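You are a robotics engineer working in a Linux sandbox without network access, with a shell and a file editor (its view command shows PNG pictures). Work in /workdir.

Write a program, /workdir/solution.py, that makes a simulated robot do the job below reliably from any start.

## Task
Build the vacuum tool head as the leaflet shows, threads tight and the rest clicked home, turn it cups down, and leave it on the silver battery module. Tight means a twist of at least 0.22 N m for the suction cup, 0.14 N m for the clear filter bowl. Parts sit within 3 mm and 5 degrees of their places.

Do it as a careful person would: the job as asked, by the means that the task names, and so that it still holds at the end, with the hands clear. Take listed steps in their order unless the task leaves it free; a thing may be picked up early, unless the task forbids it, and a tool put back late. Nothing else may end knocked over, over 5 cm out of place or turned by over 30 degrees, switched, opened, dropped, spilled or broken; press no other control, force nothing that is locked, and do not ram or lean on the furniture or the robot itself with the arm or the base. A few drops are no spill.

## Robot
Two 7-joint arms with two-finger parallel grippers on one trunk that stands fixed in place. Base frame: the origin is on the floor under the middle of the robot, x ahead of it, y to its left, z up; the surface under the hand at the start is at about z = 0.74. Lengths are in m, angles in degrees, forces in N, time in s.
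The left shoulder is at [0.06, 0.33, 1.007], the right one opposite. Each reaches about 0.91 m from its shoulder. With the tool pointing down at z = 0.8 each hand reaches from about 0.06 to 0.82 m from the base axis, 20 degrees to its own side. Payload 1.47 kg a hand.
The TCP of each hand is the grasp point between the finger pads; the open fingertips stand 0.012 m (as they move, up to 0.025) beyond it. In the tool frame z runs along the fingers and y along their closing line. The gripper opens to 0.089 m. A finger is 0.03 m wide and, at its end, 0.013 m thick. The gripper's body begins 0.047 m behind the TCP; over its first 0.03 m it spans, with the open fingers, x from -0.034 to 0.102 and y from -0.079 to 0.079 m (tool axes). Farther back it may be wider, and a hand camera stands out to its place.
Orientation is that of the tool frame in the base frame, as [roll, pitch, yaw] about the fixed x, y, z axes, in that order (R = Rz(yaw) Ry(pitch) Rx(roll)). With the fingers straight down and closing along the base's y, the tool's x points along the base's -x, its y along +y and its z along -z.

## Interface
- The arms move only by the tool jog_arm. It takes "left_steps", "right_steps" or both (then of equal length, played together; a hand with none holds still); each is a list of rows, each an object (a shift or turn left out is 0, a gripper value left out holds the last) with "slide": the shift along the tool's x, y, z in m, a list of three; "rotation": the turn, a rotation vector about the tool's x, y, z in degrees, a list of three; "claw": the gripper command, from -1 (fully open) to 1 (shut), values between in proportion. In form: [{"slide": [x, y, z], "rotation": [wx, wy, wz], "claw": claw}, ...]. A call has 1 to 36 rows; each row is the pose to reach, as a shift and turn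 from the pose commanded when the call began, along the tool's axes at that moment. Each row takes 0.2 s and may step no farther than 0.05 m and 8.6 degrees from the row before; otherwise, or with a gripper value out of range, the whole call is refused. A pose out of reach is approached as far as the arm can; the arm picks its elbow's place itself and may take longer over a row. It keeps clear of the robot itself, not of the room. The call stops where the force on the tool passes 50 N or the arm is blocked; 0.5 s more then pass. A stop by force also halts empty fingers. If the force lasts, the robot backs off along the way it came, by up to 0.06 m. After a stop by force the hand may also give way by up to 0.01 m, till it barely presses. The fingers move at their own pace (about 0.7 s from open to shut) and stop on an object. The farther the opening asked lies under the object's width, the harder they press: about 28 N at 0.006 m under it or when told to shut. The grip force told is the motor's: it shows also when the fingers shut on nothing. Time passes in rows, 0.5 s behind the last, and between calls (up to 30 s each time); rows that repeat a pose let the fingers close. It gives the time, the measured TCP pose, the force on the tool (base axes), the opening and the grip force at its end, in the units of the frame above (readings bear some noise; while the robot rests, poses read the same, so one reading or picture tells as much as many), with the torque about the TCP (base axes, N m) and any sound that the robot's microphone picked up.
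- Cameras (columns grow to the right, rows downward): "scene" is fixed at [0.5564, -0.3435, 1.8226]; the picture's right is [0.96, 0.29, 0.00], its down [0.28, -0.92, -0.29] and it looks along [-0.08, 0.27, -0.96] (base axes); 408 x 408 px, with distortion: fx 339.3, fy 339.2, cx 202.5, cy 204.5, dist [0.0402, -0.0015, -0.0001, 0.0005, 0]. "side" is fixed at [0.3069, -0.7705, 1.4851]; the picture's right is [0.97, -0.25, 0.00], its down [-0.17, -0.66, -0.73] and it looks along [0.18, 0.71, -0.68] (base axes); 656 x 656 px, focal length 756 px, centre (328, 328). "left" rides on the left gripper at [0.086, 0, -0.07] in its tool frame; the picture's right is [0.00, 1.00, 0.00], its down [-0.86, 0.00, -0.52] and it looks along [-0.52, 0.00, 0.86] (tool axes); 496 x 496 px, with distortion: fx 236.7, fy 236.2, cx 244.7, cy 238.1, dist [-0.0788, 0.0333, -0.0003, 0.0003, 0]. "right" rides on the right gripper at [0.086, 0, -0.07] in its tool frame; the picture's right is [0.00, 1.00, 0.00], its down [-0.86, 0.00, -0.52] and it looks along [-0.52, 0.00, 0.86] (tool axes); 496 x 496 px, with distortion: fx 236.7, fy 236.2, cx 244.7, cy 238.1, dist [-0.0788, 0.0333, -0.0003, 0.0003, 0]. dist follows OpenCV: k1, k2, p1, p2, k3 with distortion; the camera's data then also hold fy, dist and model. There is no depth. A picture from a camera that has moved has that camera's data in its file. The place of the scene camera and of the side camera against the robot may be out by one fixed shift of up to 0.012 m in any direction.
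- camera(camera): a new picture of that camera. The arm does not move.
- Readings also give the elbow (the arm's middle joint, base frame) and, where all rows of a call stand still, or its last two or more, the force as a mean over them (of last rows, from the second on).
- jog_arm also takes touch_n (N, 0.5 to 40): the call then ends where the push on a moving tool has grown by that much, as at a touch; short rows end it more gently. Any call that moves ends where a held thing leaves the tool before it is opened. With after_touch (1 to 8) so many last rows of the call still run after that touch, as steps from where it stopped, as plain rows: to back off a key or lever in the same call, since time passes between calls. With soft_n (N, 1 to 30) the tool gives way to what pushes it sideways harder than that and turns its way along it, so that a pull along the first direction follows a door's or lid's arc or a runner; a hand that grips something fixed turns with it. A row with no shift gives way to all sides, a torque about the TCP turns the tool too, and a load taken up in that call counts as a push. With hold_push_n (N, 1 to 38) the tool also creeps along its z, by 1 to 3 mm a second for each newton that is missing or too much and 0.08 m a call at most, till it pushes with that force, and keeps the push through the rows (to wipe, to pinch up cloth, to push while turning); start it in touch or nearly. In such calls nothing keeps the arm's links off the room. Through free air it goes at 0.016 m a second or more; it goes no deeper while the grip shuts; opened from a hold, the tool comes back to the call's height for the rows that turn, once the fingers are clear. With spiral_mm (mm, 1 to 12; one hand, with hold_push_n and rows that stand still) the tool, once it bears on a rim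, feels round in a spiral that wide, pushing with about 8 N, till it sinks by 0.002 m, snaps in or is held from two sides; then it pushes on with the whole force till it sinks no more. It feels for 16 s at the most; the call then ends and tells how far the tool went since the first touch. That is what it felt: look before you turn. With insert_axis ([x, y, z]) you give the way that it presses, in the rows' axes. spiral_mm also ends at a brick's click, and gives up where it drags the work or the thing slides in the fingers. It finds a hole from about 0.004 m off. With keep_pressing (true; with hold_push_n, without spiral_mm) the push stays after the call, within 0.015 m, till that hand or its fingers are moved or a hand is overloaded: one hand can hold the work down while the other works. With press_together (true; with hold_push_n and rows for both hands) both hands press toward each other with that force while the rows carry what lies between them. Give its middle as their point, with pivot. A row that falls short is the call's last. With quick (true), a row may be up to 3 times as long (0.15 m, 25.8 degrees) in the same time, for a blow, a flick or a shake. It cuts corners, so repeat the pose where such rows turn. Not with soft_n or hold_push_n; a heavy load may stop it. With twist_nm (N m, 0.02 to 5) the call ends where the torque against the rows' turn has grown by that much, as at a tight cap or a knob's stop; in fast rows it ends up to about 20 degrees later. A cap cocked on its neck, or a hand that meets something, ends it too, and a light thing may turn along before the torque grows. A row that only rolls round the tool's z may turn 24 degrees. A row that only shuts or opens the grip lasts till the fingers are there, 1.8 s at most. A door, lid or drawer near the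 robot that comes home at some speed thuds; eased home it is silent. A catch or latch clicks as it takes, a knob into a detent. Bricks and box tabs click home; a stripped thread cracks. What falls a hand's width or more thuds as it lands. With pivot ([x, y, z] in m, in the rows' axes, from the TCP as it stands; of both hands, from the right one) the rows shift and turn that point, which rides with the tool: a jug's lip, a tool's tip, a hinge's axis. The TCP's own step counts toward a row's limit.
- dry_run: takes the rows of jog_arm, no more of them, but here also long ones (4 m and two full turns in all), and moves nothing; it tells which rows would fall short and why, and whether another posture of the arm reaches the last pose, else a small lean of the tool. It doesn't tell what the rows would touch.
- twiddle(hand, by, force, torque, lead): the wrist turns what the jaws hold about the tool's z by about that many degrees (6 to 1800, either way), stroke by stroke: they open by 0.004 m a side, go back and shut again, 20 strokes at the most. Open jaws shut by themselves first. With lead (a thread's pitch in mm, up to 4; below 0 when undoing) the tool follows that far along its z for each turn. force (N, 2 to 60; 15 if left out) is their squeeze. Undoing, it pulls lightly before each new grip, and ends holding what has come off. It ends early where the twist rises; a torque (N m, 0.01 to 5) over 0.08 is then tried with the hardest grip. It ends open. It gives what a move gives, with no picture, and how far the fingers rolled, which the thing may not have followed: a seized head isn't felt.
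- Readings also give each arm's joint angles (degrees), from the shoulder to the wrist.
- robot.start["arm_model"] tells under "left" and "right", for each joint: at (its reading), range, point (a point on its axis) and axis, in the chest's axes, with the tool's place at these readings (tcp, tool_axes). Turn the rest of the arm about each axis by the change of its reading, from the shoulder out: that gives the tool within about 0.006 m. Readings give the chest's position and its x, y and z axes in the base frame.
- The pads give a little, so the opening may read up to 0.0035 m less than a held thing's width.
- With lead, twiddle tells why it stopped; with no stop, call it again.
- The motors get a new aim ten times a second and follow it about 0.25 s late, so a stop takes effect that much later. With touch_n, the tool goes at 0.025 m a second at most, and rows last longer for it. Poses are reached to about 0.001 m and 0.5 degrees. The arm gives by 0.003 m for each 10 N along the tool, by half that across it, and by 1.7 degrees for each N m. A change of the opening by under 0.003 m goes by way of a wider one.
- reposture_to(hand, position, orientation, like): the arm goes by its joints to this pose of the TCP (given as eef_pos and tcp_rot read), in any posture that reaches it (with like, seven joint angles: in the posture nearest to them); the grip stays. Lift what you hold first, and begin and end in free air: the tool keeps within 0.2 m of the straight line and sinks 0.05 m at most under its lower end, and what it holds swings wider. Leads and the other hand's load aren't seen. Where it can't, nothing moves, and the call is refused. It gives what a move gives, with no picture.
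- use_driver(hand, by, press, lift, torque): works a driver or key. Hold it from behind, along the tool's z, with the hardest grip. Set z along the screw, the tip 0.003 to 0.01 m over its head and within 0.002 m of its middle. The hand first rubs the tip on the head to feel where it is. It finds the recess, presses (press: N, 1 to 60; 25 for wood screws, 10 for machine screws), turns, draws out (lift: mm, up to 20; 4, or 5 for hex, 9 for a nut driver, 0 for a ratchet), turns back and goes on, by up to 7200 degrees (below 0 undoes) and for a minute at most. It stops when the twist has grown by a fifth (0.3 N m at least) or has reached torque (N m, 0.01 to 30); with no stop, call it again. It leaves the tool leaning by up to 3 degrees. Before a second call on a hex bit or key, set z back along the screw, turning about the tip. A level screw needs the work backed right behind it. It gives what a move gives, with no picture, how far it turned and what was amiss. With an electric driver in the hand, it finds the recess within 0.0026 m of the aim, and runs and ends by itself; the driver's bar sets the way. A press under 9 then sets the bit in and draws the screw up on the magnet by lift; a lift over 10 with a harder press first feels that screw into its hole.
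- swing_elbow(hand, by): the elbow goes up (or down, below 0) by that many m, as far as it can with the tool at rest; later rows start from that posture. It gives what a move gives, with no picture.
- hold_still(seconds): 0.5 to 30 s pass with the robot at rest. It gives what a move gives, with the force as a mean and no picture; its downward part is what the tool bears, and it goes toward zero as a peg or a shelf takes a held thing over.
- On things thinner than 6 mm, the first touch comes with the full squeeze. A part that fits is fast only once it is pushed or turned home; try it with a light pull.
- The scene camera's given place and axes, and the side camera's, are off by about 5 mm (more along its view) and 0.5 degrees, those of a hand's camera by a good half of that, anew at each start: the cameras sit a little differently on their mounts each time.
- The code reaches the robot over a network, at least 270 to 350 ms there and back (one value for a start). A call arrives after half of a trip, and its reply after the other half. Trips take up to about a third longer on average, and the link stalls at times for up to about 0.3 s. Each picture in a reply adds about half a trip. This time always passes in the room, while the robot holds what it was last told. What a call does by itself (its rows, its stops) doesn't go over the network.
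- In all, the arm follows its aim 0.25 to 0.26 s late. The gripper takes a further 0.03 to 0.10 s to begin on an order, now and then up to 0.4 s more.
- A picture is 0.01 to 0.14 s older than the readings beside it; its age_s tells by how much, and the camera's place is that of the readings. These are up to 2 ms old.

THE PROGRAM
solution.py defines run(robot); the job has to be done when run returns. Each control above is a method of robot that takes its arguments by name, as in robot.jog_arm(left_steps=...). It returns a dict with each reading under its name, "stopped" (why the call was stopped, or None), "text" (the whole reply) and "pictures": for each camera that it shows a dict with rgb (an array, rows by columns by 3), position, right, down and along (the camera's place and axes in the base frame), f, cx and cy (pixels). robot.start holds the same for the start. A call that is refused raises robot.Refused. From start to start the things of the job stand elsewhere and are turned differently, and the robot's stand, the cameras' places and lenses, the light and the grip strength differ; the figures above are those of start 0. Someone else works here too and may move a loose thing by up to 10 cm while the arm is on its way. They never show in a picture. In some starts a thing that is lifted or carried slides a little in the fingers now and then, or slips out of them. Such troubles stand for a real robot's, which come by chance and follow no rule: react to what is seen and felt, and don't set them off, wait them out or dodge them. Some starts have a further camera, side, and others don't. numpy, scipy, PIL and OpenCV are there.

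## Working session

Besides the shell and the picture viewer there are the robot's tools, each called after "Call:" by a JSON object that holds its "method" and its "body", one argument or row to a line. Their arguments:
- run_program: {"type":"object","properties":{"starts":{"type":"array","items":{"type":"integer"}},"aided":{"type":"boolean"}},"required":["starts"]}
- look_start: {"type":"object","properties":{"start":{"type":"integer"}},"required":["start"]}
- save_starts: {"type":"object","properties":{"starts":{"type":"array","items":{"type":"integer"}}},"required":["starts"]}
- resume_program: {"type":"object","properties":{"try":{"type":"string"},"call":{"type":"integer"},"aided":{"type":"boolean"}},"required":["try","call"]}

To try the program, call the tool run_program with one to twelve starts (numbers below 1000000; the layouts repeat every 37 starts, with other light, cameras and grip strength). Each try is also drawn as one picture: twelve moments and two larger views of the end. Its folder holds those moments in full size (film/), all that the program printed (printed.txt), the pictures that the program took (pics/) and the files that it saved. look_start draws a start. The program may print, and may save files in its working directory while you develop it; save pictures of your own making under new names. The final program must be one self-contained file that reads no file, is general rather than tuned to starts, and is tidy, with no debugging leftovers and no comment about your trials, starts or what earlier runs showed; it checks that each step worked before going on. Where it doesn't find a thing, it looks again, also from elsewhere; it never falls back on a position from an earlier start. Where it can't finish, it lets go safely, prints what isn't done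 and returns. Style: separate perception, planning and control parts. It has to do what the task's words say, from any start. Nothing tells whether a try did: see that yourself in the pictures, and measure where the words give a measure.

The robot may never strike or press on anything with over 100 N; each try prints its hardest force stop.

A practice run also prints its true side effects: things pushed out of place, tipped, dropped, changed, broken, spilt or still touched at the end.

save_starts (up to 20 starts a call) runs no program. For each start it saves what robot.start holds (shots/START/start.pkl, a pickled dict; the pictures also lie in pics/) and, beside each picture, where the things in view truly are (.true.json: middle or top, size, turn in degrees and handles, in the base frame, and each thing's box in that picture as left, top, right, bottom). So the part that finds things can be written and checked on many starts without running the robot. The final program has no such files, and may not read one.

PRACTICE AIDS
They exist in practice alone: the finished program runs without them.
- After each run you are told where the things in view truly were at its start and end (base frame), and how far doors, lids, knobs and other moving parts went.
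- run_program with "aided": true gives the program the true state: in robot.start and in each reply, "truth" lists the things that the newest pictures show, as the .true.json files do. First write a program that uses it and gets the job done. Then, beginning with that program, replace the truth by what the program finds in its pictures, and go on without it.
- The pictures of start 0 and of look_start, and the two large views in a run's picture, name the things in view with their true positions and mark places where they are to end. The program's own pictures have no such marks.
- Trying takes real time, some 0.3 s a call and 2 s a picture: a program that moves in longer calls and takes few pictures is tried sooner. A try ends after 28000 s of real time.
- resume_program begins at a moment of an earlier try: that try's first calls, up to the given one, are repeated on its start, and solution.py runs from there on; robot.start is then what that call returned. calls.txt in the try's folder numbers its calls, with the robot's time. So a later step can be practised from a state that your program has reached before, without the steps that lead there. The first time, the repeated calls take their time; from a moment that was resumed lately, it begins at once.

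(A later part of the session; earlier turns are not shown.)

```bash
cd /workdir && cat src/e_control.py src/f_scene.py
```

```text
# ======================================================================================
# Control
# ======================================================================================

FELL_SHORT = "it fell short"


class Link:
    """The robot's controls, with the latest readings and the sounds heard."""

    def __init__(self, robot):
        self.robot, self.readings, self.sounds = robot, robot.start, ""

    def call(self, control, **arguments):
        try:
            self.readings = getattr(self.robot, control)(**arguments)
        except self.robot.Refused as refusal:
            raise Setback(f"{control} was refused: {refusal}") from refusal
        self.sounds += f" {self.readings.get('heard', '')}"
        return self.readings

    def can_play(self, **steps):
        """Whether the arms would reach every row; nothing moves."""
        try:
            return "fall short" not in self.robot.dry_run(**steps)["text"]
        except self.robot.Refused:
            return False


def rows(steps, opening=None):
    """jog_arm rows for steps in the tool's frame; their rotation vectors run on past half a turn."""
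    claw = {} if opening is None else {"claw": float(np.clip(1 - 2 * opening / FULL_OPENING, -1, 1))}
    made, last = [], np.zeros(3)
    for step in steps:
        short = Rotation.from_matrix(step.R).as_rotvec(degrees=True)
        last = min((short, short - 360 * unit(short)), key=lambda vector: np.linalg.norm(vector - last))
        made.append({"slide": step.p.tolist(), "rotation": last.tolist(), **claw})
    return made


def line(start, goal, step, spin=0.0, turn_step=8.0):
    """Poses along a straight line; spin is the part of the turn that goes about the vertical."""
    spun = Pose(start.p, turn("z", spin) @ start.R)
    change = spun.change_to(goal)
    angle = abs(spin) + np.degrees(np.linalg.norm(change[3:]))
    count = 1 + int(max(np.linalg.norm(change[:3]) / step, angle / turn_step))
    poses = []
    for share in np.arange(1, count + 1) / count:
        pose = spun.varied(share * change)
        poses.append(Pose(pose.p, turn("z", (share - 1) * spin) @ pose.R))
    return poses


class Hand:
    """One arm with its gripper and camera."""

    def __init__(self, link, name):
        self.link, self.name = link, name
        self.side = 1 if name == "left" else -1
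        start = link.robot.start
        self.shoulder = np.array(start["chest position"]) + start["arm_model"][name]["point"][0]
        self.parking = tool_pose((0.33, self.side * 0.48, BENCH_Z + 0.31), self.side * 30)
        self.mount, self.balance = Mount(), BENCH_RGB
        self.aim = self.pose    # estimate of the commanded pose, which rows are counted from

    # ---------------------------------------------------------------- sensing

    def read(self, key):
        return self.link.readings[f"{self.name}_{key}"]

    @property
    def pose(self):
        return Pose(self.read("eef_pos"), turn("xyz", self.read("tcp_rot")))

    @property
    def opening(self):
        return self.read("opening")

    @property
    def body(self):
        return Body(gripper_solids(self.opening), self.pose)

    def is_at(self, goal, tolerance):
        error = self.pose.change_to(goal)
        return np.linalg.norm(error[:3]) < tolerance and np.linalg.norm(error[3:]) < np.radians(4)

    def swing_of(self, pose):
        """How far the camera is turned from pointing away from the shoulder."""
        return wrap(tool_yaw(pose) - heading(pose.p - self.shoulder))

    @property
    def is_wound(self):
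        """Whether the upper arm has worked itself round, or the wrist is about to flip."""
        joints = self.read("joint angles")
        return abs(joints[2]) > 85 or joints[5] < 15

    def push(self):
        """The mean upward force on the resting tool."""
        return self.link.call("hold_still", seconds=0.8)[f"{self.name}_mean force"][2]

    def view_of(self, picture):
        balance = bench_colour(picture["rgb"])
        self.balance = self.balance if balance is None else balance
        return View(picture, self.mount, self.balance, self.opening)

    def look(self):
        return self.view_of(self.link.robot.camera(camera=self.name)["pictures"][self.name])

    # ---------------------------------------------------------------- moving

    def play(self, steps, opening=None, **options):
        """Plays steps from the commanded pose as one call; tells why they were stopped, if they were."""
        stopped = self.link.call("jog_arm", **{f"{self.name}_steps": rows(steps, opening)}, **options)["stopped"]
        meant = self.aim @ steps[-1]
        error = self.pose.change_to(meant)
        arrived = not stopped and np.linalg.norm(error[:3]) < 2 * MM and np.linalg.norm(error[3:]) < 0.02
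        self.aim = self.pose.varied(0.6 * error) if arrived else self.pose
        return stopped

    def follow(self, poses, opening=None, **options):
        """Moves through the poses, in one row for each where they are close enough together."""
        for first in range(0, len(poses), 16):
            some, back = [self.aim, *poses[first:first + 16]], self.aim.inverse()
            steps = [back @ pose for a, b in zip(some, some[1:]) for pose in line(a, b, 0.045, turn_step=8.2)]
            stopped = self.play(steps, opening, **options)
            if stopped or not self.is_at(some[-1], 0.012):
                return stopped or FELL_SHORT
        return None

    def move(self, goal, opening=None, step=0.025, **options):
        return self.follow(line(self.aim, goal, step), opening, **options)

    def carry(self, goal, opening=None):
        """Moves gently in a straight line that has to be free."""
        stopped = self.follow(line(self.aim, goal, 0.015, turn_step=5) + [goal], opening)
        if stopped:
            raise Setback(f"the {self.name} hand did not get there: {stopped}")

    def feel_to(self, goal, force=4.0, step=0.004):
        """Moves slowly toward the goal; tells whether a touch ended the move."""
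        return bool(self.move(goal, step=step, touch_n=force))

    def settle(self, goal):
        """Moves to a goal close by, and corrects what is left sideways."""
        for _ in range(3):
            if self.follow(line(self.aim, goal, 0.004) + [goal], touch_n=5):
                raise Setback(f"the {self.name} hand met something")
            if apart(self.pose.p, goal.p) < 0.5 * MM:
                return

    def rise(self, height=None):
        goal = overhead(self.aim) if height is None else self.aim.shifted(UP * height)
        stopped = goal.p[2] > self.aim.p[2] + MM and self.move(goal, step=0.015)
        if stopped and stopped != FELL_SHORT:
            raise Setback(f"the {self.name} hand was stopped on its way up: {stopped}")

    def route(self, goal):
        """Poses from over the hand to over the goal at a safe height, turning the way that the wrist allows."""
        up, over = overhead(self.aim), overhead(goal)
        spin = (self.swing_of(over) - self.swing_of(up)
                + wrap(heading(over.p - self.shoulder) - heading(up.p - self.shoulder)))
        return [up] + [drawn_in(self.shoulder, pose) for pose in line(up, over, 0.03, spin)]

    def reaches(self, goal):
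        """Whether the arm, as it stands, can travel to the goal."""
        back, route = self.aim.inverse(), self.route(goal)
        return self.link.can_play(**{f"{self.name}_steps": rows(back @ pose for pose in [*route[::3], route[-1], goal])})

    def travel(self, goal, opening=None, lowered=list):
        """Goes up, across, and feels its way down; by way of its parking place if the arm cannot go straight."""
        for detour in (self.is_wound, True):
            if detour:
                self.unwind()
            route = lowered(self.route(goal))
            self.rise(route[0].p[2] - self.aim.p[2])
            stopped = self.follow(route[1:], opening)
            if stopped != FELL_SHORT:
                break
        if not stopped and route[-1].p[2] > goal.p[2] + MM:
            stopped = self.move(goal, step=0.01, touch_n=6)
        if not stopped and not self.is_at(goal, 0.004):
            stopped = self.move(goal)
        if stopped or not self.is_at(goal, 0.004):
            raise Setback(f"the {self.name} hand did not get there: {stopped or FELL_SHORT}")

    def descend(self, goal, approach):
        """Lines up that far over the goal, and goes straight down to it with a light touch."""
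        above = goal.shifted(UP * approach)
        if self.follow(line(self.aim, above, 0.004) + line(above, goal, 0.005) + [goal], touch_n=5):
            raise Setback(f"the fingers of the {self.name} hand met something")

    def unwind(self):
        """Goes to the parking place, and there by the joints into the posture with the elbow up."""
        goal = self.parking
        self.rise()
        stopped = self.move(Pose(goal.p, self.aim.R))
        if stopped and stopped != FELL_SHORT:
            raise Setback(f"the {self.name} hand did not get there: {stopped}")
        like = [-self.side * heading(goal.p - self.shoulder), -30, 0, 130, 0, 80, 0]
        self.link.call("reposture_to", hand=self.name, position=goal.p.tolist(), like=[float(x) for x in like],
                       orientation=Rotation.from_matrix(goal.R).as_euler("xyz", degrees=True).tolist())
        self.aim = self.pose

    def park(self):
        if not self.is_wound and not self.is_at(self.parking, 0.02):
            self.travel(self.parking)
        if self.is_wound:
            self.unwind()

    def withdraw(self):
        """Lets go, and gets clear: upward if the fingers point down, and backward if they are level."""
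        if self.read("grip_force") > 5:
            self.set_opening(min(self.opening + 0.008, FULL_OPENING))
        if self.pose.R[2, 2] > -0.4:
            self.carry(self.aim @ Pose(-UP * 0.1))
            self.carry(tool_pose(self.aim.p + (0, self.side * 0.12, 0), 0))
        self.rise()

    def roll(self, degrees, step=22.0, pitch=0.0, **options):
        """Turns about the tool's axis, following a thread; tells why it was stopped, if it was."""
        calls = 1 + int(abs(degrees) / min(160, 30 * step))
        count = 1 + int(abs(degrees) / calls / step)
        angles = np.arange(1, count + 1) * degrees / calls / count
        for _ in range(calls):
            stopped = self.play([Pose(UP * pitch * angle / 360, turn("z", angle)) for angle in angles], **options)
            if stopped:
                return stopped
        return None

    def wrench(self, torque, pitch):
        """Twists what the fingers hold with their hardest grip; tells why it was stopped, if it was."""
        stopped = self.link.call("twiddle", hand=self.name, by=30, force=60, torque=torque, lead=pitch / MM)["stopped"]
        self.aim = self.pose
        return stopped

    def wind_back(self, goal, degrees):
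        """Turns the open fingers back by about that many degrees, and ends at the goal."""
        self.roll(-degrees)
        if self.move(goal, step=0.005):
            raise Setback(f"the {self.name} hand met something")

    def set_opening(self, opening):
        self.play([Pose()], opening)

    def grasp(self, width):
        """Shuts the fingers and makes sure that they hold something that wide."""
        self.set_opening(0)
        if not self.holds(width):
            raise Setback(f"the {self.name} hand shut to {self.opening / MM:.0f} mm instead of {width / MM:.0f}")

    def holds(self, width):
        return -0.001 - 0.2 * width < self.opening - width < 0.004


@dataclass
class Grip:
    """A part in a hand. held is the pose, in the tool frame, of the footing that it will be put down on;
    stance is the part's pose on that footing."""
    hand: Hand
    kind: Kind
    width: float
    held: Pose
    stance: Pose = field(default_factory=Pose)

    @property
    def pose(self):
        return self.hand.pose @ self.held

    @property
    def height(self):
        """Of the footing over the bench, in millimetres."""
        return (self.pose.p[2] - BENCH_Z) / MM

    @property
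    def is_kept(self):
        return self.hand.holds(self.width)

    def part_at(self, tool):
        return Part(self.kind, tool @ self.held @ self.stance)

    def tool_at(self, foot, yaw):
        """The tool pose that stands the footing on a point."""
        return Pose(foot, turn("z", yaw)) @ self.held.inverse()

    def check(self):
        if not self.is_kept:
            raise Setback(f"the {self.kind.name} is no longer in the hand")


# ======================================================================================
# What is known of the things on the bench
# ======================================================================================

class Scene:
    def __init__(self):
        self.seats = leaflet_seats()
        self.frame = self.module = self.leaflet = self.bench = None
        self.parts = []

    # ---------------------------------------------------------------- the frame and its seats

    def on_seat(self, seat, height=None, frame=None):
        return Part(seat.kind, (frame or self.frame) @ Pose(seat.point(height or seat.height)))

    def assembly_at(self, frame):
        return [Body(FRAME, frame)] + [self.on_seat(seat, frame=frame).body for seat in self.seats if seat.height]

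    @property
    def fixtures(self):
        return self.assembly_at(self.frame) + [Body(MODULE, self.module)]

    def obstacles(self, but=None):
        loose = [part.body for part in self.parts if part is not but]
        return self.fixtures + loose + ([self.leaflet] if self.leaflet else [])

    @property
    def next_seat(self):
        return next((seat for seat in self.seats if not seat.height), None)

    @property
    def cups_down(self):
        return self.frame.R[2, 2] < -0.99

    @property
    def delivered(self):
        """Whether the head stands with all its cups on the module's top."""
        lips = self.module.inverse()(self.frame([(x * MM, y * MM, HEAD_HEIGHT) for x, y in STUDS]))
        return (np.abs(lips - UP * MODULE_HEIGHT) < [*(MODULE[0].high[:2] - 0.015), 0.008]).all()

    def track_frame(self, view, blockers=(), pivot=None):
        """Follows the frame through small moves, or through a turn about a pivot that was screwed on."""
        blockers = [*blockers, *(part.body for part in self.parts), Body(MODULE, self.module)]
        trials = [(self.frame, (6, 4, 2.5, 1.5)), (self.frame, (20, 14, 9, 6, 4, 2.5, 1.5))]
        if pivot is not None:
            trials += [(self.frame @ Pose(pivot, turn("z", -angle)) @ Pose(-pivot), (10, 7, 4, 2.5, 1.5))
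                       for angle in range(4, 25, 4)]
        for guess, reaches in trials:
            fit = fit_model([view], self.assembly_at, guess, PLANAR, reaches, blockers)
            note('frame', self.frame.change_to(fit.pose)[[0, 1, 5]] * [1000, 1000, 57.3], '%.2f' % fit.support, fit.count)  # DEV
            if fit.support > 0.55 and fit.count > 100:
                self.frame = fit.pose
                return
        self.frame = search_frame([view], self.assembly_at) or self.frame
        raise Setback("the frame is not where it was")

    def find_frame(self, views):
        """Finds the frame where it was or elsewhere, and the finished head also cups down."""
        fit = fit_model(views, self.assembly_at, self.frame, PLANAR, (4, 3, 2, 1.5))
        found = fit.pose if fit.support > 0.55 and not self.cups_down else None
        found = found or (None if self.next_seat else search_head(views)) or search_frame(views, self.assembly_at)
        note('find frame %.2f' % fit.support, found and (found.p * 1000, found.yaw, found.R[2, 2]))  # DEV
        if found is None:
            raise Setback("the frame is not to be seen")
        self.frame = found

    def height_on(self, seat, views, heights):
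        """The height of a part that the views show on the seat near one of the heights; None if there is none."""
        others = [Body(FRAME, self.frame)] + [self.on_seat(other).body for other in self.seats
                                              if other.height and other is not seat and other.kind is not FILTER]
        fit = max((fit_model(views, lambda pose: [Body(seat.kind.solids, pose)], self.on_seat(seat, height).pose,
                             SEATED, (4, 2.5, 1.5), others, step=MM) for height in heights), key=lambda fit: fit.support)
        note('sits', seat.kind.name, self.frame.inverse()(fit.pose.p) * 1000 - [*seat.at, 0], heights, '%.2f' % fit.support, fit.count)  # DEV
        return (fit.pose.p[2] - BENCH_Z) / MM if fit.support > 0.6 and fit.count > 40 else None

    def is_seated(self, seat, views):
        height = self.height_on(seat, views, [seat.height])
        return height is not None and abs(height - seat.height) < 3

    def check_next_seat(self, views):
        """Looks whether a part that was let go has come to rest on the seat that it was meant for."""
        seat = self.next_seat
        height = self.height_on(seat, views, (seat.home, seat.home + seat.thread, seat.mouth - 1))
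        if height is not None and height > seat.home - 3:
            self.parts.append(self.on_seat(seat, height))

    # ---------------------------------------------------------------- loose parts

    def loose(self, kind):
        return [part for part in self.parts if part.kind is kind]

    def missing(self, kind):
        return sum(seat.kind is kind and not seat.height for seat in self.seats) - len(self.loose(kind))

    @property
    def missing_kinds(self):
        return [kind for kind in KINDS if self.missing(kind) > 0]

    def finder(self, views, ground=ON_BENCH, around=None):
        """A finder for parts on the bench or on the frame; around is a part that may be on a seat."""
        if ground is ON_BENCH:
            return PartFinder(views, self.fixtures, ground)
        bodies = [Body([solid], self.frame) for solid in FRAME[2:]] + self.fixtures[1:]
        bodies = [body for body in bodies if around is None or apart(body.corners.mean(0), around.middle) > 0.005]
        return PartFinder(views, bodies, ground)

    def is_unclaimed(self, place, ground):
        """Whether a part that is not yet known could be at this place on the ground."""
        over_plate = (np.abs(self.frame.inverse()(place)) < FRAME[0].high + 0.005)[:2].all()
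        return ((ground is ON_BENCH or over_plate)
                and all(apart(place, part.middle) > part.kind.radius + 0.004 for part in self.parts))

    def search_parts(self, views, ground, leans_of, least):
        """Adds the missing parts that the views show at the leans of their kinds."""
        finder = self.finder(views, ground) if self.missing_kinds else None
        for part in distinct([part for kind in self.missing_kinds for part in finder.find(
                kind, leans_of(kind), lambda place: self.is_unclaimed(place, ground), least)]):
            if self.missing(part.kind) > 0 and not any(overlap(part, other) for other in self.parts):
                self.parts.append(part)
                note('found', part.kind.name, part.middle * 1000, '%.2f' % part.score, part.pose.R[:, 2])  # DEV

    def update_parts(self, views):
        """Forgets the parts whose places are bare and looks for missing ones that stand on the bench."""
        finder = self.finder(views)
        self.parts = [part for part in self.parts if not finder.is_gone(part)]
        self.search_parts(views, ON_BENCH, lambda kind: [lean for lean in (0, *kind.leans) if not lean % 180], 0.72)

    def search_fallen(self, views, least):
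        for ground in (ON_BENCH, ON_PLATE):
            self.search_parts(views, ground, lambda kind: (0, *kind.leans), least)

    def reexamine(self, part, views):
        """Replaces what is known of a part by what close views show; if it does not rest freely, it may lean."""
        self.parts.remove(part)
        kind, readings = part.kind, []
        for propped, leans in ((False, (0, *kind.leans)), (True, (45, 90))):
            for ground in (ON_BENCH, ON_PLATE) if all(reading.score < 0.8 for reading in readings) else ():
                finder = self.finder(views, ground)
                found = finder.find(kind, leans, least=0.3, where=lambda place: (
                    apart(place, part.middle) < 0.05 and self.is_unclaimed(place, ground)))
                readings += [finder.refine(seen, TUMBLING) if propped else seen for seen in found]
        if not readings:
            raise Setback(f"the {kind.name} is not where it was")
        self.parts.append(likeliest(readings))
        note('examined', kind.name, self.parts[-1].middle * 1000, self.parts[-1].pose.R[:, 2], [(round(p.score, 2), round(p.evidence)) for p in readings])  # DEV
        return self.parts[-1]
```

```bash
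cd /workdir && sed -n 1,300p src/g_job.py
```

```text
# ======================================================================================
# The job
# ======================================================================================

TORQUE_MARGIN = 1.6
TRIES = 6
# Places from which the bench is looked over, as (x, y, tilt) for the right and the left hand; the sets take turns.
OUTLOOKS = [([(0.47, -0.33, 25), (0.6, -0.1, 25)], [(0.47, 0.33, 25), (0.66, 0.26, 25), (0.55, 0.07, 25)]),
            ([(0.66, -0.36, 25), (0.7, -0.08, 30), (0.35, -0.1, 0)], [(0.34, 0.2, 0), (0.55, 0.5, 25), (0.7, 0.12, 30)])]


class Job:
    def __init__(self, robot):
        self.link = Link(robot)
        self.right, self.left = self.hands = Hand(self.link, "right"), Hand(self.link, "left")
        self.scene = Scene()
        self.grip = None
        self.outlooks = cycle(OUTLOOKS)
        self.latest, self.failed = None, []     # the approach in use, and those that ended in a setback

    def other(self, hand):
        return self.right if hand is self.left else self.left

    def choose(self, ways):
        """The cheapest way that the arm can go, with the other arm out of it; None if there is none."""
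        ways = [way for way in ways if way.cost < np.inf]
        ways.sort(key=lambda way: way.cost + sum(way.resembles(failed) for failed in self.failed))
        for way in ways[:16]:
            self.other(way.hand).park()
            if way.hand.is_wound:
                way.hand.unwind()
            if way.hand.reaches(way.pose):
                self.latest = way
                return way
            note('unreachable', way.hand.name, way.pose.p * 1000, way.pose.R[:, 2], tool_yaw(way.pose))  # DEV
        return None

    # ---------------------------------------------------------------- looking

    def wide_views(self):
        views = []
        for hand, outlooks in zip(self.hands, next(self.outlooks)):
            self.other(hand).park()
            for x, y, tilt in outlooks:
                place = np.array([x, y, BENCH_Z + 0.31])
                hand.travel(tool_pose(place, heading(place - hand.shoulder), tilt), FULL_OPENING)
                views.append(hand.look())
        return views

    def views_around(self, point, hand=None):
        """Three views of a point from close by."""
        hand = hand or min(self.hands, key=lambda hand: apart(hand.shoulder, point) + 0.2 * apart(hand.pose.p, point))
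        self.other(hand).park()
        outward, views = heading(point - hand.shoulder), []
        for swing, tilt in ((-85, 0), (0, 25), (85, 0)):
            pose = tool_pose((*point[:2], TRAVEL_Z), outward + swing, tilt)
            pose = pose.shifted(-turn("z", outward + swing)[:, 0] * 0.025)
            shifts = sorted(np.arange(-0.4, 0.2, 0.01), key=abs)
            poses = [pose.shifted(turn("z", outward)[:, 0] * shift) for shift in shifts]
            hand.travel(next((pose for pose in poses if in_reach(hand.shoulder, pose, 0.025)), hand.parking), FULL_OPENING)
            views.append(hand.look())
        return views

    def survey(self):
        """Finds everything, and learns from the frame how each hand camera sits."""
        scene = self.scene
        for hand in self.hands:
            hand.unwind()
        wide = self.wide_views()
        frame, module = search_frame(wide, scene.assembly_at), search_module(wide)
        if frame is None or module is None:
            raise Setback(f"the {'module' if frame else 'frame'} is not to be seen")
        for hand in self.hands[::-1]:
            hand.mount.pose = Pose()
            far = min((view for view in wide if view.mount is hand.mount), key=lambda view: apart(view.pose.p, frame.p))
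            fit = calibrate(self.views_around(frame.p, hand) + [far], scene.assembly_at, frame)
            note('calibrated', hand.name, hand.mount.pose.p * 1000, fit.pose.p * 1000, fit.pose.yaw, fit.support)  # DEV
            if fit.support < 0.65:
                raise Setback("the frame is not where it was")
            frame = fit.pose
        scene.frame, scene.module = frame, search_module(wide) or module
        scene.bench = Bench(wide)
        scene.leaflet = search_leaflet(wide, scene.bench.bare, scene.fixtures)
        scene.update_parts(wide)
        scene.search_fallen(wide, 0.55)

    def look_again(self):
        """Finds the frame and all loose parts anew, wherever and however they have come to rest."""
        scene = self.scene
        wide = self.wide_views()
        scene.find_frame(wide)
        scene.parts = []
        scene.update_parts(wide)
        scene.search_fallen(wide, 0.65)
        if scene.missing_kinds:
            close = self.views_around(scene.frame.p)
            if scene.next_seat.kind in scene.missing_kinds:
                scene.check_next_seat(close)
            scene.search_fallen(close, 0.5)
            scene.search_fallen(wide, 0.45)

    # ---------------------------------------------------------------- moving loose parts

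    def take(self, pick):
        """Looks at the part once more from just above, and shuts the fingers on it."""
        scene, hand, part, opening = self.scene, pick.hand, pick.part, pick.opening
        note('TAKE', part.kind.name, hand.name, part.pose.p * 1000, 'yaw %.0f z %s cost %.2f' % (tool_yaw(pick.pose), pick.pose.R[:, 2], pick.cost))  # DEV
        hand.travel(pick.pose.shifted(UP * HOVER), opening)
        view = hand.look()
        seen = scene.finder([view], part.ground, part).pinpoint(part)
        note('seen', (seen.pose.p - part.pose.p)[:2] * 1000, '%.2f' % seen.score)  # DEV
        scene.update_parts([view])
        if seen.score < 0.3 or part not in scene.parts:
            raise Setback(f"the {part.kind.name} is not where it was")
        moved = seen.pose @ part.pose.inverse()
        if clearance(moved @ pick.pose, opening, scene.obstacles(but=part)) < -BRUSH - MM:
            raise Setback(f"something is in the way of the {part.kind.name}")
        hand.descend(moved @ pick.pose, 0.04)
        hand.grasp(pick.width)
        held = hand.pose.inverse() @ moved @ pick.footing
        held.p[1] = 0
        scene.parts.remove(part)
        self.grip = Grip(hand, part.kind, pick.width, held, pick.footing.inverse() @ part.pose)

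    def bring(self, goal):
        """Carries the held part to a tool pose."""
        self.grip.hand.travel(goal, lowered=lambda route: skimming(route, self.grip, self.scene.obstacles()))
        self.grip.check()

    def release(self):
        hand, width, self.grip = self.grip.hand, self.grip.width, None
        hand.set_opening(width + RELEASE_PLAY)
        hand.rise()

    def set_down(self, near, takers):
        """Puts the held part on a free spot from which one of the takers can go on with it."""
        scene, grip = self.scene, self.grip
        hand, obstacles = grip.hand, scene.obstacles()

        def suits(part):
            if part.upright:
                return any(in_reach(taker.shoulder, grasp_pose(part.kind, part.pose.p, 0), 0.03) for taker in takers)
            return any(pick.cost < 2.3 for taker in takers for pick in righting_picks(part, taker, obstacles))

        for spot in free_spots(scene.bench, obstacles, near, 0.07 if grip.stance.R[2, 2] > 0.95 else 0.12):
            poses = [grip.tool_at(spot, yaw) for yaw in yaws_at(hand, spot)[::3]]
            poses = [pose for pose in poses if in_reach(hand.shoulder, pose) and suits(grip.part_at(pose))]
            way = self.choose(approaches(hand, poses, grip.width + RELEASE_PLAY, obstacles, 0.007))
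            if way:
                note('SET DOWN', spot * 1000, 'yaw %.0f z %s cost %.2f' % (tool_yaw(way.pose), way.pose.R[:, 2], way.cost))  # DEV
                self.bring(way.pose.shifted(UP * HOVER))
                hand.feel_to(way.pose.shifted(-UP * 0.005), force=3)
                grip.check()
                note('down at %.1f' % grip.height)  # DEV
                if grip.height < 15:
                    scene.parts.append(grip.part_at(hand.pose.shifted(-UP * grip.height * MM)))
                    self.release()
                    return scene.parts[-1]
        raise Setback(f"there is no room to put the {grip.kind.name} down")

    def stand_up(self, part):
        """Gets a fallen part upright, if need be by way of a roomier place or of its side."""
        scene = self.scene
        for _ in range(TRIES):
            part = scene.reexamine(part, self.views_around(part.middle))
            if part.upright:
                return
            obstacles = scene.obstacles(but=part)
            pick = (self.choose(pick for hand in self.hands for pick in righting_picks(part, hand, obstacles))
                    or self.choose(pick for hand in self.hands for pick in shifting_picks(part, hand, obstacles)))
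            if pick is None:
                raise Setback(f"the fingers cannot get at the fallen {part.kind.name}")
            self.take(pick)
            part = self.set_down(part.middle, self.hands)
        raise Setback(f"the {part.kind.name} does not stay upright")

    def choose_pick(self, parts, hands, tilts):
        return self.choose(pick for part, hand in product(parts, hands)
                           for pick in upright_picks(part, hand, self.scene.obstacles(but=part), tilts))

    def fetch(self, seat):
        """Gets a part for the seat into a hand that reaches the seat, held from straight above."""
        scene, kind = self.scene, seat.kind
        if not scene.loose(kind):
            raise Setback(f"no {kind.name} is to be seen")
        for part in [part for part in scene.parts if not part.upright and part.ground is ON_PLATE]:
            self.stand_up(part)
        if not any(part.upright for part in scene.loose(kind)):
            self.stand_up(scene.loose(kind)[0])
        over_seat = grasp_pose(kind, scene.frame(seat.point(seat.mouth)), 0)
        takers = [hand for hand in self.hands if in_reach(hand.shoulder, over_seat, 0.015)]
        takers = takers or [max(self.hands, key=lambda hand: spare_reach(hand.shoulder, over_seat))]
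        parts = [part for part in scene.loose(kind) if part.upright]
        parts = [part for part in parts if part.ground is ON_PLATE] or parts
        pick = self.choose_pick(parts, takers, [0])
        if pick is None:
            relay = self.choose_pick(parts, self.hands, [0, 15, 25, 35, 45])
            if relay is not None:
                self.take(relay)
                pick = self.choose_pick([self.set_down((relay.part.pose.p + scene.frame.p) / 2, takers)], takers, [0])
        if pick is None:
            raise Setback(f"the {kind.name} cannot be reached")
        self.take(pick)

    # ---------------------------------------------------------------- fitting parts

    def refit_grip(self, view):
        """Measures how the part sits in the fingers now."""
        grip = self.grip
        fit = fit_in_hand(view, grip.kind, grip.held)
        change = grip.held.change_to(fit.pose)
        note('in hand', change[:3] * 1000, 'tilt %.1f' % np.degrees(change[4]), '%.2f' % fit.support, fit.count)  # DEV
        if fit.support < 0.4:
            raise Setback(f"the {grip.kind.name} sits askew in the fingers")
        if np.linalg.norm(change[:3]) > 1.5 * MM:
            grip.held = Pose(fit.pose.p, grip.held.R)

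    def tool_over(self, seat, height, yaw):
        return self.grip.tool_at(self.scene.frame(seat.point(height)), yaw)

    def lower_into(self, seat, yaw):
        """Lines the held part up with its seat and feels its way down till it rests there."""
        grip, hand, rest = self.grip, self.grip.hand, seat.home + seat.thread

        def is_down(tolerance):
            grip.check()
            return grip.height < rest + tolerance or "snap" in self.link.sounds

        for _ in range(3):
            self.bring(self.tool_over(seat, max(seat.mouth + 18, 62), yaw))
            view = hand.look()
            self.refit_grip(view)
            self.scene.track_frame(view, [grip.part_at(hand.pose).body])
            self.hook(seat, 'hover')  # DEV
            hand.settle(self.tool_over(seat, seat.mouth + 4, yaw))
            self.hook(seat, 'mouth')  # DEV
            self.link.sounds, before = "", np.inf
            while not is_down(1.5) and grip.height < before - 1:
                before = grip.height
                hand.feel_to(self.tool_over(seat, rest - 4, yaw), force=3, step=0.002)
            note('rests at %.1f of %.1f' % (grip.height, rest), self.link.sounds)  # DEV
            tolerance = min(4, 0.6 * (seat.mouth - rest))
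            if not is_down(tolerance):
                hand.play([Pose()] * 3, hold_push_n=6, spiral_mm=3)
                note('spiral to %.1f' % grip.height, hand.read('wrist_force'), self.link.sounds)  # DEV
            if is_down(tolerance):
                return
        raise Setback(f"the {seat.kind.name} does not go in")

    def hook(self, *what): pass  # DEV
    def is_fast(self, hand):
        """Tries what the hand holds with a light pull."""
        slack = hand.aim.shifted(UP * hand.push() / 2 * MM)
        for lift in (1.6, 3.5):
            hand.move(slack.shifted(UP * lift * MM))
            pull = -hand.push()
            note('pull %.1f at %.1f' % (pull, lift))  # DEV
            if pull > 1.4:
                break
        hand.move(slack)
        return pull > 1.4

    def click_home(self):
        hand = self.grip.hand
        for _ in range(3):
            if "snap" in self.link.sounds:
                return
            hand.feel_to(hand.aim.shifted(-UP * 0.006), force=7, step=0.001)
            note('pressed to %.1f' % self.grip.height, self.link.sounds)  # DEV
        if "snap" not in self.link.sounds and not self.is_fast(hand):
            raise Setback(f"the {self.grip.kind.name} does not click home")

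    def push_on(self, seat):
        """Puts the held part on its seat, where it rests or clicks home; gives the height of its foot."""
        hand = self.grip.hand
        poses = [self.tool_over(seat, seat.home, yaw) for yaw in yaws_at(hand, self.scene.on_seat(seat, seat.home).pose.p)]
        way = self.choose(approaches(hand, poses, seat.kind.width + RELEASE_PLAY, self.scene.obstacles()))
        if way is None:
            raise Setback(f"there is no way to the seat of the {seat.kind.name}")
        self.lower_into(seat, tool_yaw(way.pose))
        if seat.kind.clicks:
            self.click_home()
        return seat.home

    def start_thread(self, seat):
        """Turns the held part onto its thread till a pull shows that it has caught; gives the height of its foot."""
        hand, kind, rest = self.grip.hand, seat.kind, seat.home + seat.thread
        way = self.choose(lone_strokes(self.scene.on_seat(seat, rest), [hand], self.scene.obstacles()))
        if way is None:
            raise Setback(f"there is no room to turn the {kind.name}")
        self.lower_into(seat, tool_yaw(way.pose))
        arc = way.arc[0] - way.arc[1]
        strokes = max(1, arc // 120)
        angle = min(150, arc / strokes)
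        for count in range(1, strokes + 1):
            hand.roll(angle, 12, kind.pitch, hold_push_n=3)
            note('arc', way.arc, 'stroke', angle, 'height %.1f' % self.grip.height)  # DEV
            self.grip.check()
            if self.is_fast(hand):
                return rest - kind.pitch / MM * count * angle / 360
```

```bash
cd /workdir && sed -n 300,600p src/g_job.py; cat e10_body.py e10_main.py devtail.py
```

```text
                return rest - kind.pitch / MM * count * angle / 360
        raise Setback(f"the thread of the {kind.name} has not caught")

    def confirm(self, seat):
        """Looks whether the seat's part is where it should be, and again from other sides if it does not seem so."""
        scene = self.scene
        for hand in self.hands:
            if apart(hand.pose.p, scene.frame(seat.point(0))) < 0.03:
                view = hand.look()
                scene.track_frame(view, [self.other(hand).body], pivot=seat.point(0))
                if scene.is_seated(seat, [view]):
                    return True
        return scene.is_seated(seat, self.views_around(scene.frame.p))

    def fit_part(self, seat):
        """Gets a part onto the seat: resting, clicked home, or with its thread started."""
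        if not seat.height:
            self.fetch(seat)
            if apart(self.grip.pose.p, self.scene.frame(seat.point(0))) < 0.004 and self.is_fast(self.grip.hand):
                seat.height = float(np.clip(self.grip.height - 1.5, seat.home, seat.home + seat.thread))
            else:
                seat.height = self.start_thread(seat) if seat.thread else self.push_on(seat)
            self.release()
        if not self.confirm(seat):
            seat.height = None
            raise Setback(f"the {seat.kind.name} does not sit in its place")

    # ---------------------------------------------------------------- tightening

    def close_on(self, hand, grasp, opening):
        """Brings the open fingers around something on the frame, looking at the frame on the way."""
        scene = self.scene
        on_frame = scene.frame.inverse()(grasp.p)
        hand.travel(grasp.shifted(UP * max(HOVER, BENCH_Z + 0.135 - grasp.p[2])), opening)
        scene.track_frame(hand.look(), [self.other(hand).body])
        hand.descend(Pose(scene.frame(on_frame), grasp.R), max(0.035, BENCH_Z + 0.13 - grasp.p[2]))

    def screw_down(self, seat, way, **pressing):
        """Runs the part down stroke by stroke, then turns it slowly till the wrist feels its torque."""
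        hand, kind, arc = way.hand, seat.kind, way.arc[0] - way.arc[1]
        start, first_height, lead = hand.aim, seat.height, kind.pitch / MM / 360
        snug, slips = False, 0
        for _ in range(45):
            hand.grasp(kind.width)
            to_go = (seat.height - seat.home) / lead
            if snug and slips > 1:
                stopped = hand.wrench(kind.torque * (1 + TORQUE_MARGIN) / 2, kind.pitch)
            elif snug:
                stopped = hand.roll(min(arc, 45), 1.5, kind.pitch, twist_nm=kind.torque * TORQUE_MARGIN, **pressing)
            else:
                stopped = hand.roll(arc, 22 if to_go > arc + 450 else 5, kind.pitch, twist_nm=0.1, **pressing)
            turned = wrap(tool_yaw(start) - tool_yaw(hand.pose) - 150) + 150
            note('stroke %.0f to go %.0f snug %s stopped %s' % (turned, to_go, snug, bool(stopped)), hand.read('wrist_force'), hand.read('wrist_torque'), 'z %.1f' % (hand.pose.p[2] * 1000), self.link.sounds.strip())  # DEV
            seat.height = max(seat.home, seat.height - turned * lead)
            hand.set_opening(kind.width + RELEASE_PLAY)
            if stopped and "torque" not in stopped:
                raise Setback(f"the hand was stopped while it turned the {kind.name}")
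            if stopped and snug:
                if to_go > 270:
                    raise Setback(f"the {kind.name} jams on its thread")
                seat.height = seat.home
                return
            slips += snug and to_go < 270
            snug = bool(stopped)
            hand.wind_back(start.shifted(UP * (seat.height - first_height) * MM), turned)
        raise Setback(f"the {kind.name} does not get tight")

    def tighten_alone(self, seat):
        """Tightens a part near the frame's middle; the hand's own push keeps the frame from turning."""
        way = self.choose(lone_strokes(self.scene.on_seat(seat), self.hands, self.scene.obstacles()))
        if way is None:
            raise Setback(f"there is no room to turn the {seat.kind.name}")
        note('TIGHTEN', seat.kind.name, way.hand.name, way.arc)  # DEV
        self.close_on(way.hand, way.pose, seat.kind.width + RELEASE_PLAY)
        self.screw_down(seat, way, hold_push_n=9)
        way.hand.rise()

    def tighten_held(self, seat):
        """Tightens a part while the other hand holds the frame by a cup at its far end."""
        scene = self.scene
        anchors = [scene.on_seat(other) for other in scene.seats if other.kind is CUP and other.at[0] != seat.at[0]]
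        hold = self.choose(holds(scene.on_seat(seat), anchors, self.hands, scene.obstacles()))
        if hold is None:
            raise Setback(f"the hands cannot both get at the frame to tighten the {seat.kind.name}")
        holder, turner, planned = hold.hand, hold.stroke.hand, scene.frame
        note('TIGHTEN', seat.kind.name, seat.at, turner.name, hold.stroke.arc, hold.pose.p * 1000, tool_yaw(hold.pose), hold.pose.R[:, 2], hold.cost)  # DEV
        self.close_on(holder, hold.pose, CUP.width + PICK_PLAY)
        holder.grasp(CUP.width)
        grasp = Pose((scene.frame @ planned.inverse())(hold.stroke.pose.p), hold.stroke.pose.R)
        self.close_on(turner, grasp, seat.kind.width + RELEASE_PLAY)
        self.screw_down(seat, hold.stroke)
        holder.set_opening(CUP.width + PICK_PLAY)
        turner.rise()
        holder.rise()

    def tighten(self, seat):
        if seat.kind is CUP:
            self.tighten_held(seat)
        else:
            self.tighten_alone(seat)
        if not self.confirm(seat):
            raise Setback(f"the {seat.kind.name} is not fully down")
        seat.tight = True

    # ---------------------------------------------------------------- turning the head over

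    def lift_by_bowl(self, height):
        """Takes the head by its bowl, closing along the frame so that its weight cannot swing it."""
        scene, hand = self.scene, self.left
        bowl = next(scene.on_seat(seat) for seat in scene.seats if seat.kind is BOWL)
        for each in self.hands:
            each.unwind()
        self.close_on(hand, grasp_pose(BOWL, bowl.pose.p, wrap(2 * scene.frame.yaw + 180) / 2), BOWL.width + 0.008)
        hand.grasp(BOWL.width)
        self.grip = Grip(hand, HEAD_BY_BOWL, BOWL.width, hand.pose.inverse() @ scene.frame)
        hand.carry(hand.aim.shifted(UP * height))

    def bring_frame_near(self):
        """Moves the frame closer if a stud is at the very end of the arms' reach."""
        scene = self.scene
        if not self.grip and stud_reach(scene.frame, self.hands) > 0.02:
            return
        loose = [part.body for part in scene.parts]
        place = handier_place(scene.frame, self.hands, scene.bench, loose + [Body(MODULE, scene.module)])
        note('SHIFT FRAME', scene.frame.p, place and place.p)  # DEV
        if place is not None:
            if not self.grip:
                self.lift_by_bowl(0.015)
            self.stand_head(place, 0.015)
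            scene.track_frame(self.left.look())

    def close_on_flange(self, hand, frame, yaw):
        """Looks at the head's top side, feels for the hoses beside the flange, and shuts the fingers there."""
        def facing(depth):
            return frame @ Pose(UP * depth, turn("z", yaw))

        fit = fit_head([hand.look()], frame)
        note('head', frame.change_to(fit.pose) * [1000, 1000, 1000, 57.3, 57.3, 57.3], '%.2f' % fit.support, fit.count)  # DEV
        if fit.support < 0.45:
            raise Setback("the head's flange is not where it should be")
        frame = fit.pose
        hand.carry(facing(-0.05))
        touched = hand.feel_to(facing(0), force=3, step=0.002)
        note('touched', touched, (frame.inverse() @ hand.pose).p * 1000)  # DEV
        if frame.inverse()(hand.pose.p)[2] < -0.016:
            raise Setback("the fingers met something at the flange")
        hand.move(hand.aim @ Pose(-UP * 0.005))
        hand.grasp(FLANGE.width)
        self.grip = Grip(hand, FLANGE, FLANGE.width, hand.pose.inverse() @ frame)

    def hand_over(self):
        """Turns the head on its side in front of the robot, where the right hand takes it by its flange."""
        giver, taker, grip = self.left, self.right, self.grip
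        upright = tool_pose(handover_point(self.scene.bench), 0)
        sideways = Pose(upright.p, turn("x", -90) @ upright.R)
        if giver.pose.R[2, 2] < -0.9:
            giver.carry(upright.shifted(-upright.R @ grip.held.p * [1, 1, 0]))
        giver.carry(sideways.shifted(-sideways.R @ grip.held.p))
        grip.check()
        facing = Pose(grip.pose.p, turn("x", 90) @ upright.R)
        taker.carry(facing @ Pose(-UP * 0.12), FLANGE.width + 0.022)
        self.hook(None, 'sideways')  # DEV
        grip.check()
        self.close_on_flange(taker, grip.pose, 180 * round((grip.pose.inverse() @ facing).yaw / 180 - 0.5) + 90)
        giver.withdraw()
        giver.park()
        taker.carry(upright)

    def lift_by_flange(self):
        """Takes the head where it stands cups down."""
        scene = self.scene
        poses = [scene.frame @ Pose(-UP * 0.12, turn("z", yaw)) for yaw in (90, -90)]
        way = self.choose(way for hand in self.hands for way in approaches(hand, poses, FULL_OPENING, scene.obstacles()))
        if way is None:
            raise Setback("the head cannot be reached")
        way.hand.travel(way.pose, FLANGE.width + 0.022)
        self.close_on_flange(way.hand, scene.frame, (scene.frame.inverse() @ way.pose).yaw)
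        way.hand.carry(Pose((*way.hand.aim.p[:2], HANDOVER_Z), way.hand.aim.R))

    def stand_head(self, frame, over=0.03):
        """Carries the head to over a pose of its frame, lowers it till it touches, and lets go."""
        grip, hand = self.grip, self.grip.hand
        resting = frame @ grip.held.inverse()
        hand.carry(Pose((*resting.p[:2], max(resting.p[2] + over, hand.aim.p[2])), resting.R))
        grip.check()
        touched = hand.feel_to(resting.shifted(-UP * 0.02), force=5, step=0.002)
        grip.check()
        note('stood', touched, (hand.pose.p - resting.p) * 1000)  # DEV
        if not touched or hand.pose.p[2] > resting.p[2] + 0.02:
            raise Setback("the head has not come to stand")
        self.scene.frame, self.grip = frame, None
        hand.set_opening(grip.width + 0.008)
        hand.carry(hand.aim.shifted(UP * 0.1))

    def cups_down_at(self, foot):
        """The pose of the frame when the held head stands on a point, lined up with the module."""
        yaw = self.grip.pose.yaw + wrap(2 * (self.scene.module.yaw - self.grip.pose.yaw)) / 2
        return Pose(foot + UP * HEAD_HEIGHT, turn("z", yaw)) @ TURNED_OVER

    def deliver(self):
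        """Turns the head cups down and stands it on the module, going on from wherever it is."""
        scene = self.scene
        while self.grip or not scene.delivered:
            if not self.grip:
                self.lift_by_flange() if scene.cups_down else self.lift_by_bowl(0.12)
                self.hook(None, 'lifted')  # DEV
            if self.grip.kind is HEAD_BY_BOWL:
                self.hand_over()
            hand, place = self.grip.hand, scene.module(UP * MODULE_HEIGHT)
            self.hook(None, 'turned')  # DEV
            self.stand_head(self.cups_down_at(place if hand is self.right else np.r_[handover_point(scene.bench)[:2], BENCH_Z]))
            fit = fit_head([hand.look()], scene.frame)
            note('stands', scene.frame.change_to(fit.pose) * [1000, 1000, 1000, 57.3, 57.3, 57.3], '%.2f' % fit.support, fit.count)  # DEV
            if fit.support < 0.5:
                raise Setback("the head does not stand where it was put")
            scene.frame = fit.pose

    # ---------------------------------------------------------------- the sequence

    def clear_hands(self):
        """Gets the empty hands clear, and puts down a loose part that is still held."""
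        if self.grip and not self.grip.is_kept:
            self.grip = None
        for hand in self.hands:
            if not (self.grip and self.grip.hand is hand):
                hand.withdraw()
        if self.grip and self.grip.kind in KINDS:
            self.set_down(self.scene.frame.p, [self.grip.hand])

    def attempt(self, step, *arguments):
        """Does a step; after a setback, clears the hands, looks again and repeats it."""
        self.failed, reason = [], None
        for _ in range(TRIES):
            try:
                if reason:
                    print(f"Trying again, as {reason}.")
                    self.clear_hands()
                    if self.scene.frame and not self.grip:
                        self.look_again()
                return step(*arguments)
            except Setback as setback:
                reason = setback
                self.failed += [self.latest] if self.latest else []
                note('SETBACK', setback); tr(self.link.robot, '', fallen=True)  # DEV
        raise Trouble(reason)

    def build(self):
        seats = self.scene.seats
        for kind in dict.fromkeys(seat.kind for seat in seats):
            for step in (self.fit_part, self.tighten) if kind.torque else (self.fit_part,):
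                for seat in seats:
                    if seat.kind is kind:
                        self.attempt(step, seat)
            if kind is BOWL:
                self.attempt(self.bring_frame_near)

    def do(self):
        self.attempt(self.survey)
        self.build()
        self.attempt(self.deliver)

    def leave(self):
        """Puts down whatever is held and takes the hands away."""
        self.clear_hands()
        if self.grip:
            on_module = self.scene.module(UP * MODULE_HEIGHT)
            self.stand_head(self.scene.frame if self.grip.kind is HEAD_BY_BOWL else self.cups_down_at(on_module))
        for hand in self.hands:
            hand.park()

    def undone(self):
        seats = self.scene.seats
        left = [f"fit a {seat.kind.name}" for seat in seats if not seat.height]
        left += [f"tighten a {seat.kind.name}" for seat in seats if seat.thread and not seat.tight]
        return left + ["stand the head on the module"] * (bool(left) or not self.scene.delivered)


def run(robot):
    job = Job(robot)
    for stage in (job.do, job.leave):
        try:
            stage()
        except (Setback, Trouble) as reason:
            print(f"Giving up, as {reason}.")
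    print("Not done: " + "; ".join(job.undone()) + "." if job.undone() else "The head is built and stands on the module.")

def dropper(robot, job, plan, seed):
    rng = np.random.default_rng(seed); now = [None]
    def let_fall(where):
        hand = job.grip.hand; note('DROP', job.grip.kind.name, where, job.grip.pose.p * 1000)
        hand.set_opening(min(job.grip.width + 0.02, FULL_OPENING)); robot.hold_still(seconds=1); hand.set_opening(0 if job.grip.kind in KINDS else FULL_OPENING)
        raise Setback('the held thing left the tool (on purpose)')
    def hook(seat, where):
        hand = job.grip.hand
        if seat is None:
            if where in plan: plan.remove(where); let_fall(where)
            for p in plan:
                if where == 'lifted' and job.grip.kind is HEAD_BY_BOWL and isinstance(p, int):
                    plan.remove(p); up = tool_pose(handover_point(job.scene.bench), 0); s = Pose(up.p, turn('x', -p) @ up.R)
                    hand.carry(up.shifted(-up.R @ job.grip.held.p * [1, 1, 0])); hand.carry(s.shifted(-s.R @ job.grip.held.p * [1, 1, p / 90])); let_fall(p)
            return
        key = (job.scene.seats.index(seat), where)
        if key in plan:
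            plan.remove(key)
            hand.move(hand.aim.shifted(np.r_[rng.normal(0, 0.004 if where == 'hover' else 0.0007, 2), 0]))
            let_fall(where)
    job.hook = hook
    fetch, bring = job.fetch, job.bring
    def fetching(seat):
        now[0] = None; fetch(seat); now[0] = seat
    def bringing(goal):
        key = now[0] and (job.scene.seats.index(now[0]), 'way')
        if key in plan:
            plan.remove(key); hand = job.grip.hand
            route = skimming(hand.route(goal), job.grip, job.scene.obstacles()); hand.rise(route[0].p[2] - hand.aim.p[2])
            hand.follow(route[:1 + int(rng.uniform(0, 0.9) * len(route))])
            hand.move(hand.aim @ Pose((0, 0, 0), turn('y', rng.choice([-1, 1]) * rng.uniform(5, 14))))
            let_fall('way')
        bring(goal)
    job.fetch, job.bring = fetching, bringing
def finish(robot, job):
    for stage in (job.do, job.leave):
        try:
            stage()
        except (Setback, Trouble) as reason:
            print(f"Giving up, as {reason}.")
    print("Not done: " + "; ".join(job.undone()) + "." if job.undone() else "The head is built and stands on the module.")
def experiment(robot):
    s = layout(robot); job = Job(robot)
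    plans = {3: [(0, 'way'), (2, 'way'), (4, 'way'), (10, 'way'), 'turned'], 5: [(1, 'way'), (3, 'way'), (6, 'way'), (11, 'way'), 'sideways'],
             7: [(0, 'hover'), (2, 'mouth'), (5, 'hover'), (7, 'mouth'), 'lifted'], 8: [(1, 'mouth'), (3, 'mouth'), (6, 'hover'), (12, 'mouth'), 'sideways'],
             0: ['lifted', 45], 2: ['sideways'], 4: ['turned', 'turned'], 12: [60], 14: [30, 'sideways']}
    dropper(robot, job, plans.get(s, []), s)
    finish(robot, job)


# ---- development harness
import pickle as _pickle, time as _time, traceback as _tb, sys as _sys
np.set_printoptions(precision=2, suppress=True, linewidth=200)
class _Proxy:
    def __init__(s, robot):
        s._r = robot; s.start = robot.start; s.log = [('start', {}, robot.start)]; s.Refused = robot.Refused; s.out = open('trace.txt', 'w'); s.n = 0
    def __getattr__(s, name):
        def f(**kw):
            who = [fr.name for fr in _tb.extract_stack()[:-1] if fr.name not in ('call', 'play', 'follow', 'experiment', 'f', 'run', '<module>', '_run_code', '_run_module_as_main', '_main', 'attempt', 'do', 'build')]
            r = getattr(s._r, name)(**kw)
            if name != 'dry_run': s.n += 1
            s.log.append((name, kw, r))
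            h = kw.get('hand') or kw.get('camera') or ('left' if 'left_steps' in kw else 'right')
            txt = '%d %s %s %s %s' % (s.n, h[0], name, '>'.join(who[-3:]), {k: v for k, v in kw.items() if k not in ('hand', 'camera', 'left_steps', 'right_steps', 'position', 'orientation', 'like')} or '')
            if name == 'dry_run':
                if 'short' in r['text']: s.note('dry', r['text'][:200])
                return r
            if h + '_eef_pos' in r:
                ex = [l[:230] for l in r['text'].split('\n') if not l.startswith(('clock', 'left_', 'right_', 'chest', 'left j', 'right j', 'stops so', 'stopped in'))]
                txt += ' t=%.0f p%s r%s F%s T%s o%.1f g%.0f %s' % (r['clock'], np.array(r[h + '_eef_pos']) * 1000, r[h + '_tcp_rot'], np.round(r.get(h + '_mean force', r[h + '_wrist_force']), 1), r[h + '_wrist_torque'], r[h + '_opening'] * 1000, r[h + '_grip_force'], ' | '.join(ex) + ' ' + str(r['stopped'] or '')[:70])
            s.out.write(txt + '\n'); s.out.flush()
            return r
        return f
    def note(s, *a):
        t = '   # ' + ' '.join(str(x) for x in a); s.out.write(t + '\n'); s.out.flush()
    def dump(s):
        _pickle.dump(s.log, open('log.pkl', 'wb'))
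_main = globals().get('experiment') or run
def run(robot):
    global note
    p = _Proxy(robot); note = p.note
    try: _main(p)
    finally:
        p.dump(); print('cpu %.0f' % _time.process_time())
def tr(robot,*names,near=None,fallen=False):
    r=next((x[2] for x in robot.log[::-1] if 'truth' in x[2]),{}); out=[]
    for t in r.get('truth',[]):
        if fallen and not (t.get('tilt') or 'frame' in t['name']): continue
        if any(n in t['name'] for n in names) and (near is None or apart(t.get('centre',t.get('top')),near)<0.13): out.append('%s %s y%s t%s %s'%(t['name'].split()[-1],t.get('centre'),t['yaw'],t.get('tilt'),t.get('foot_top_z')))
    note(*out)
```

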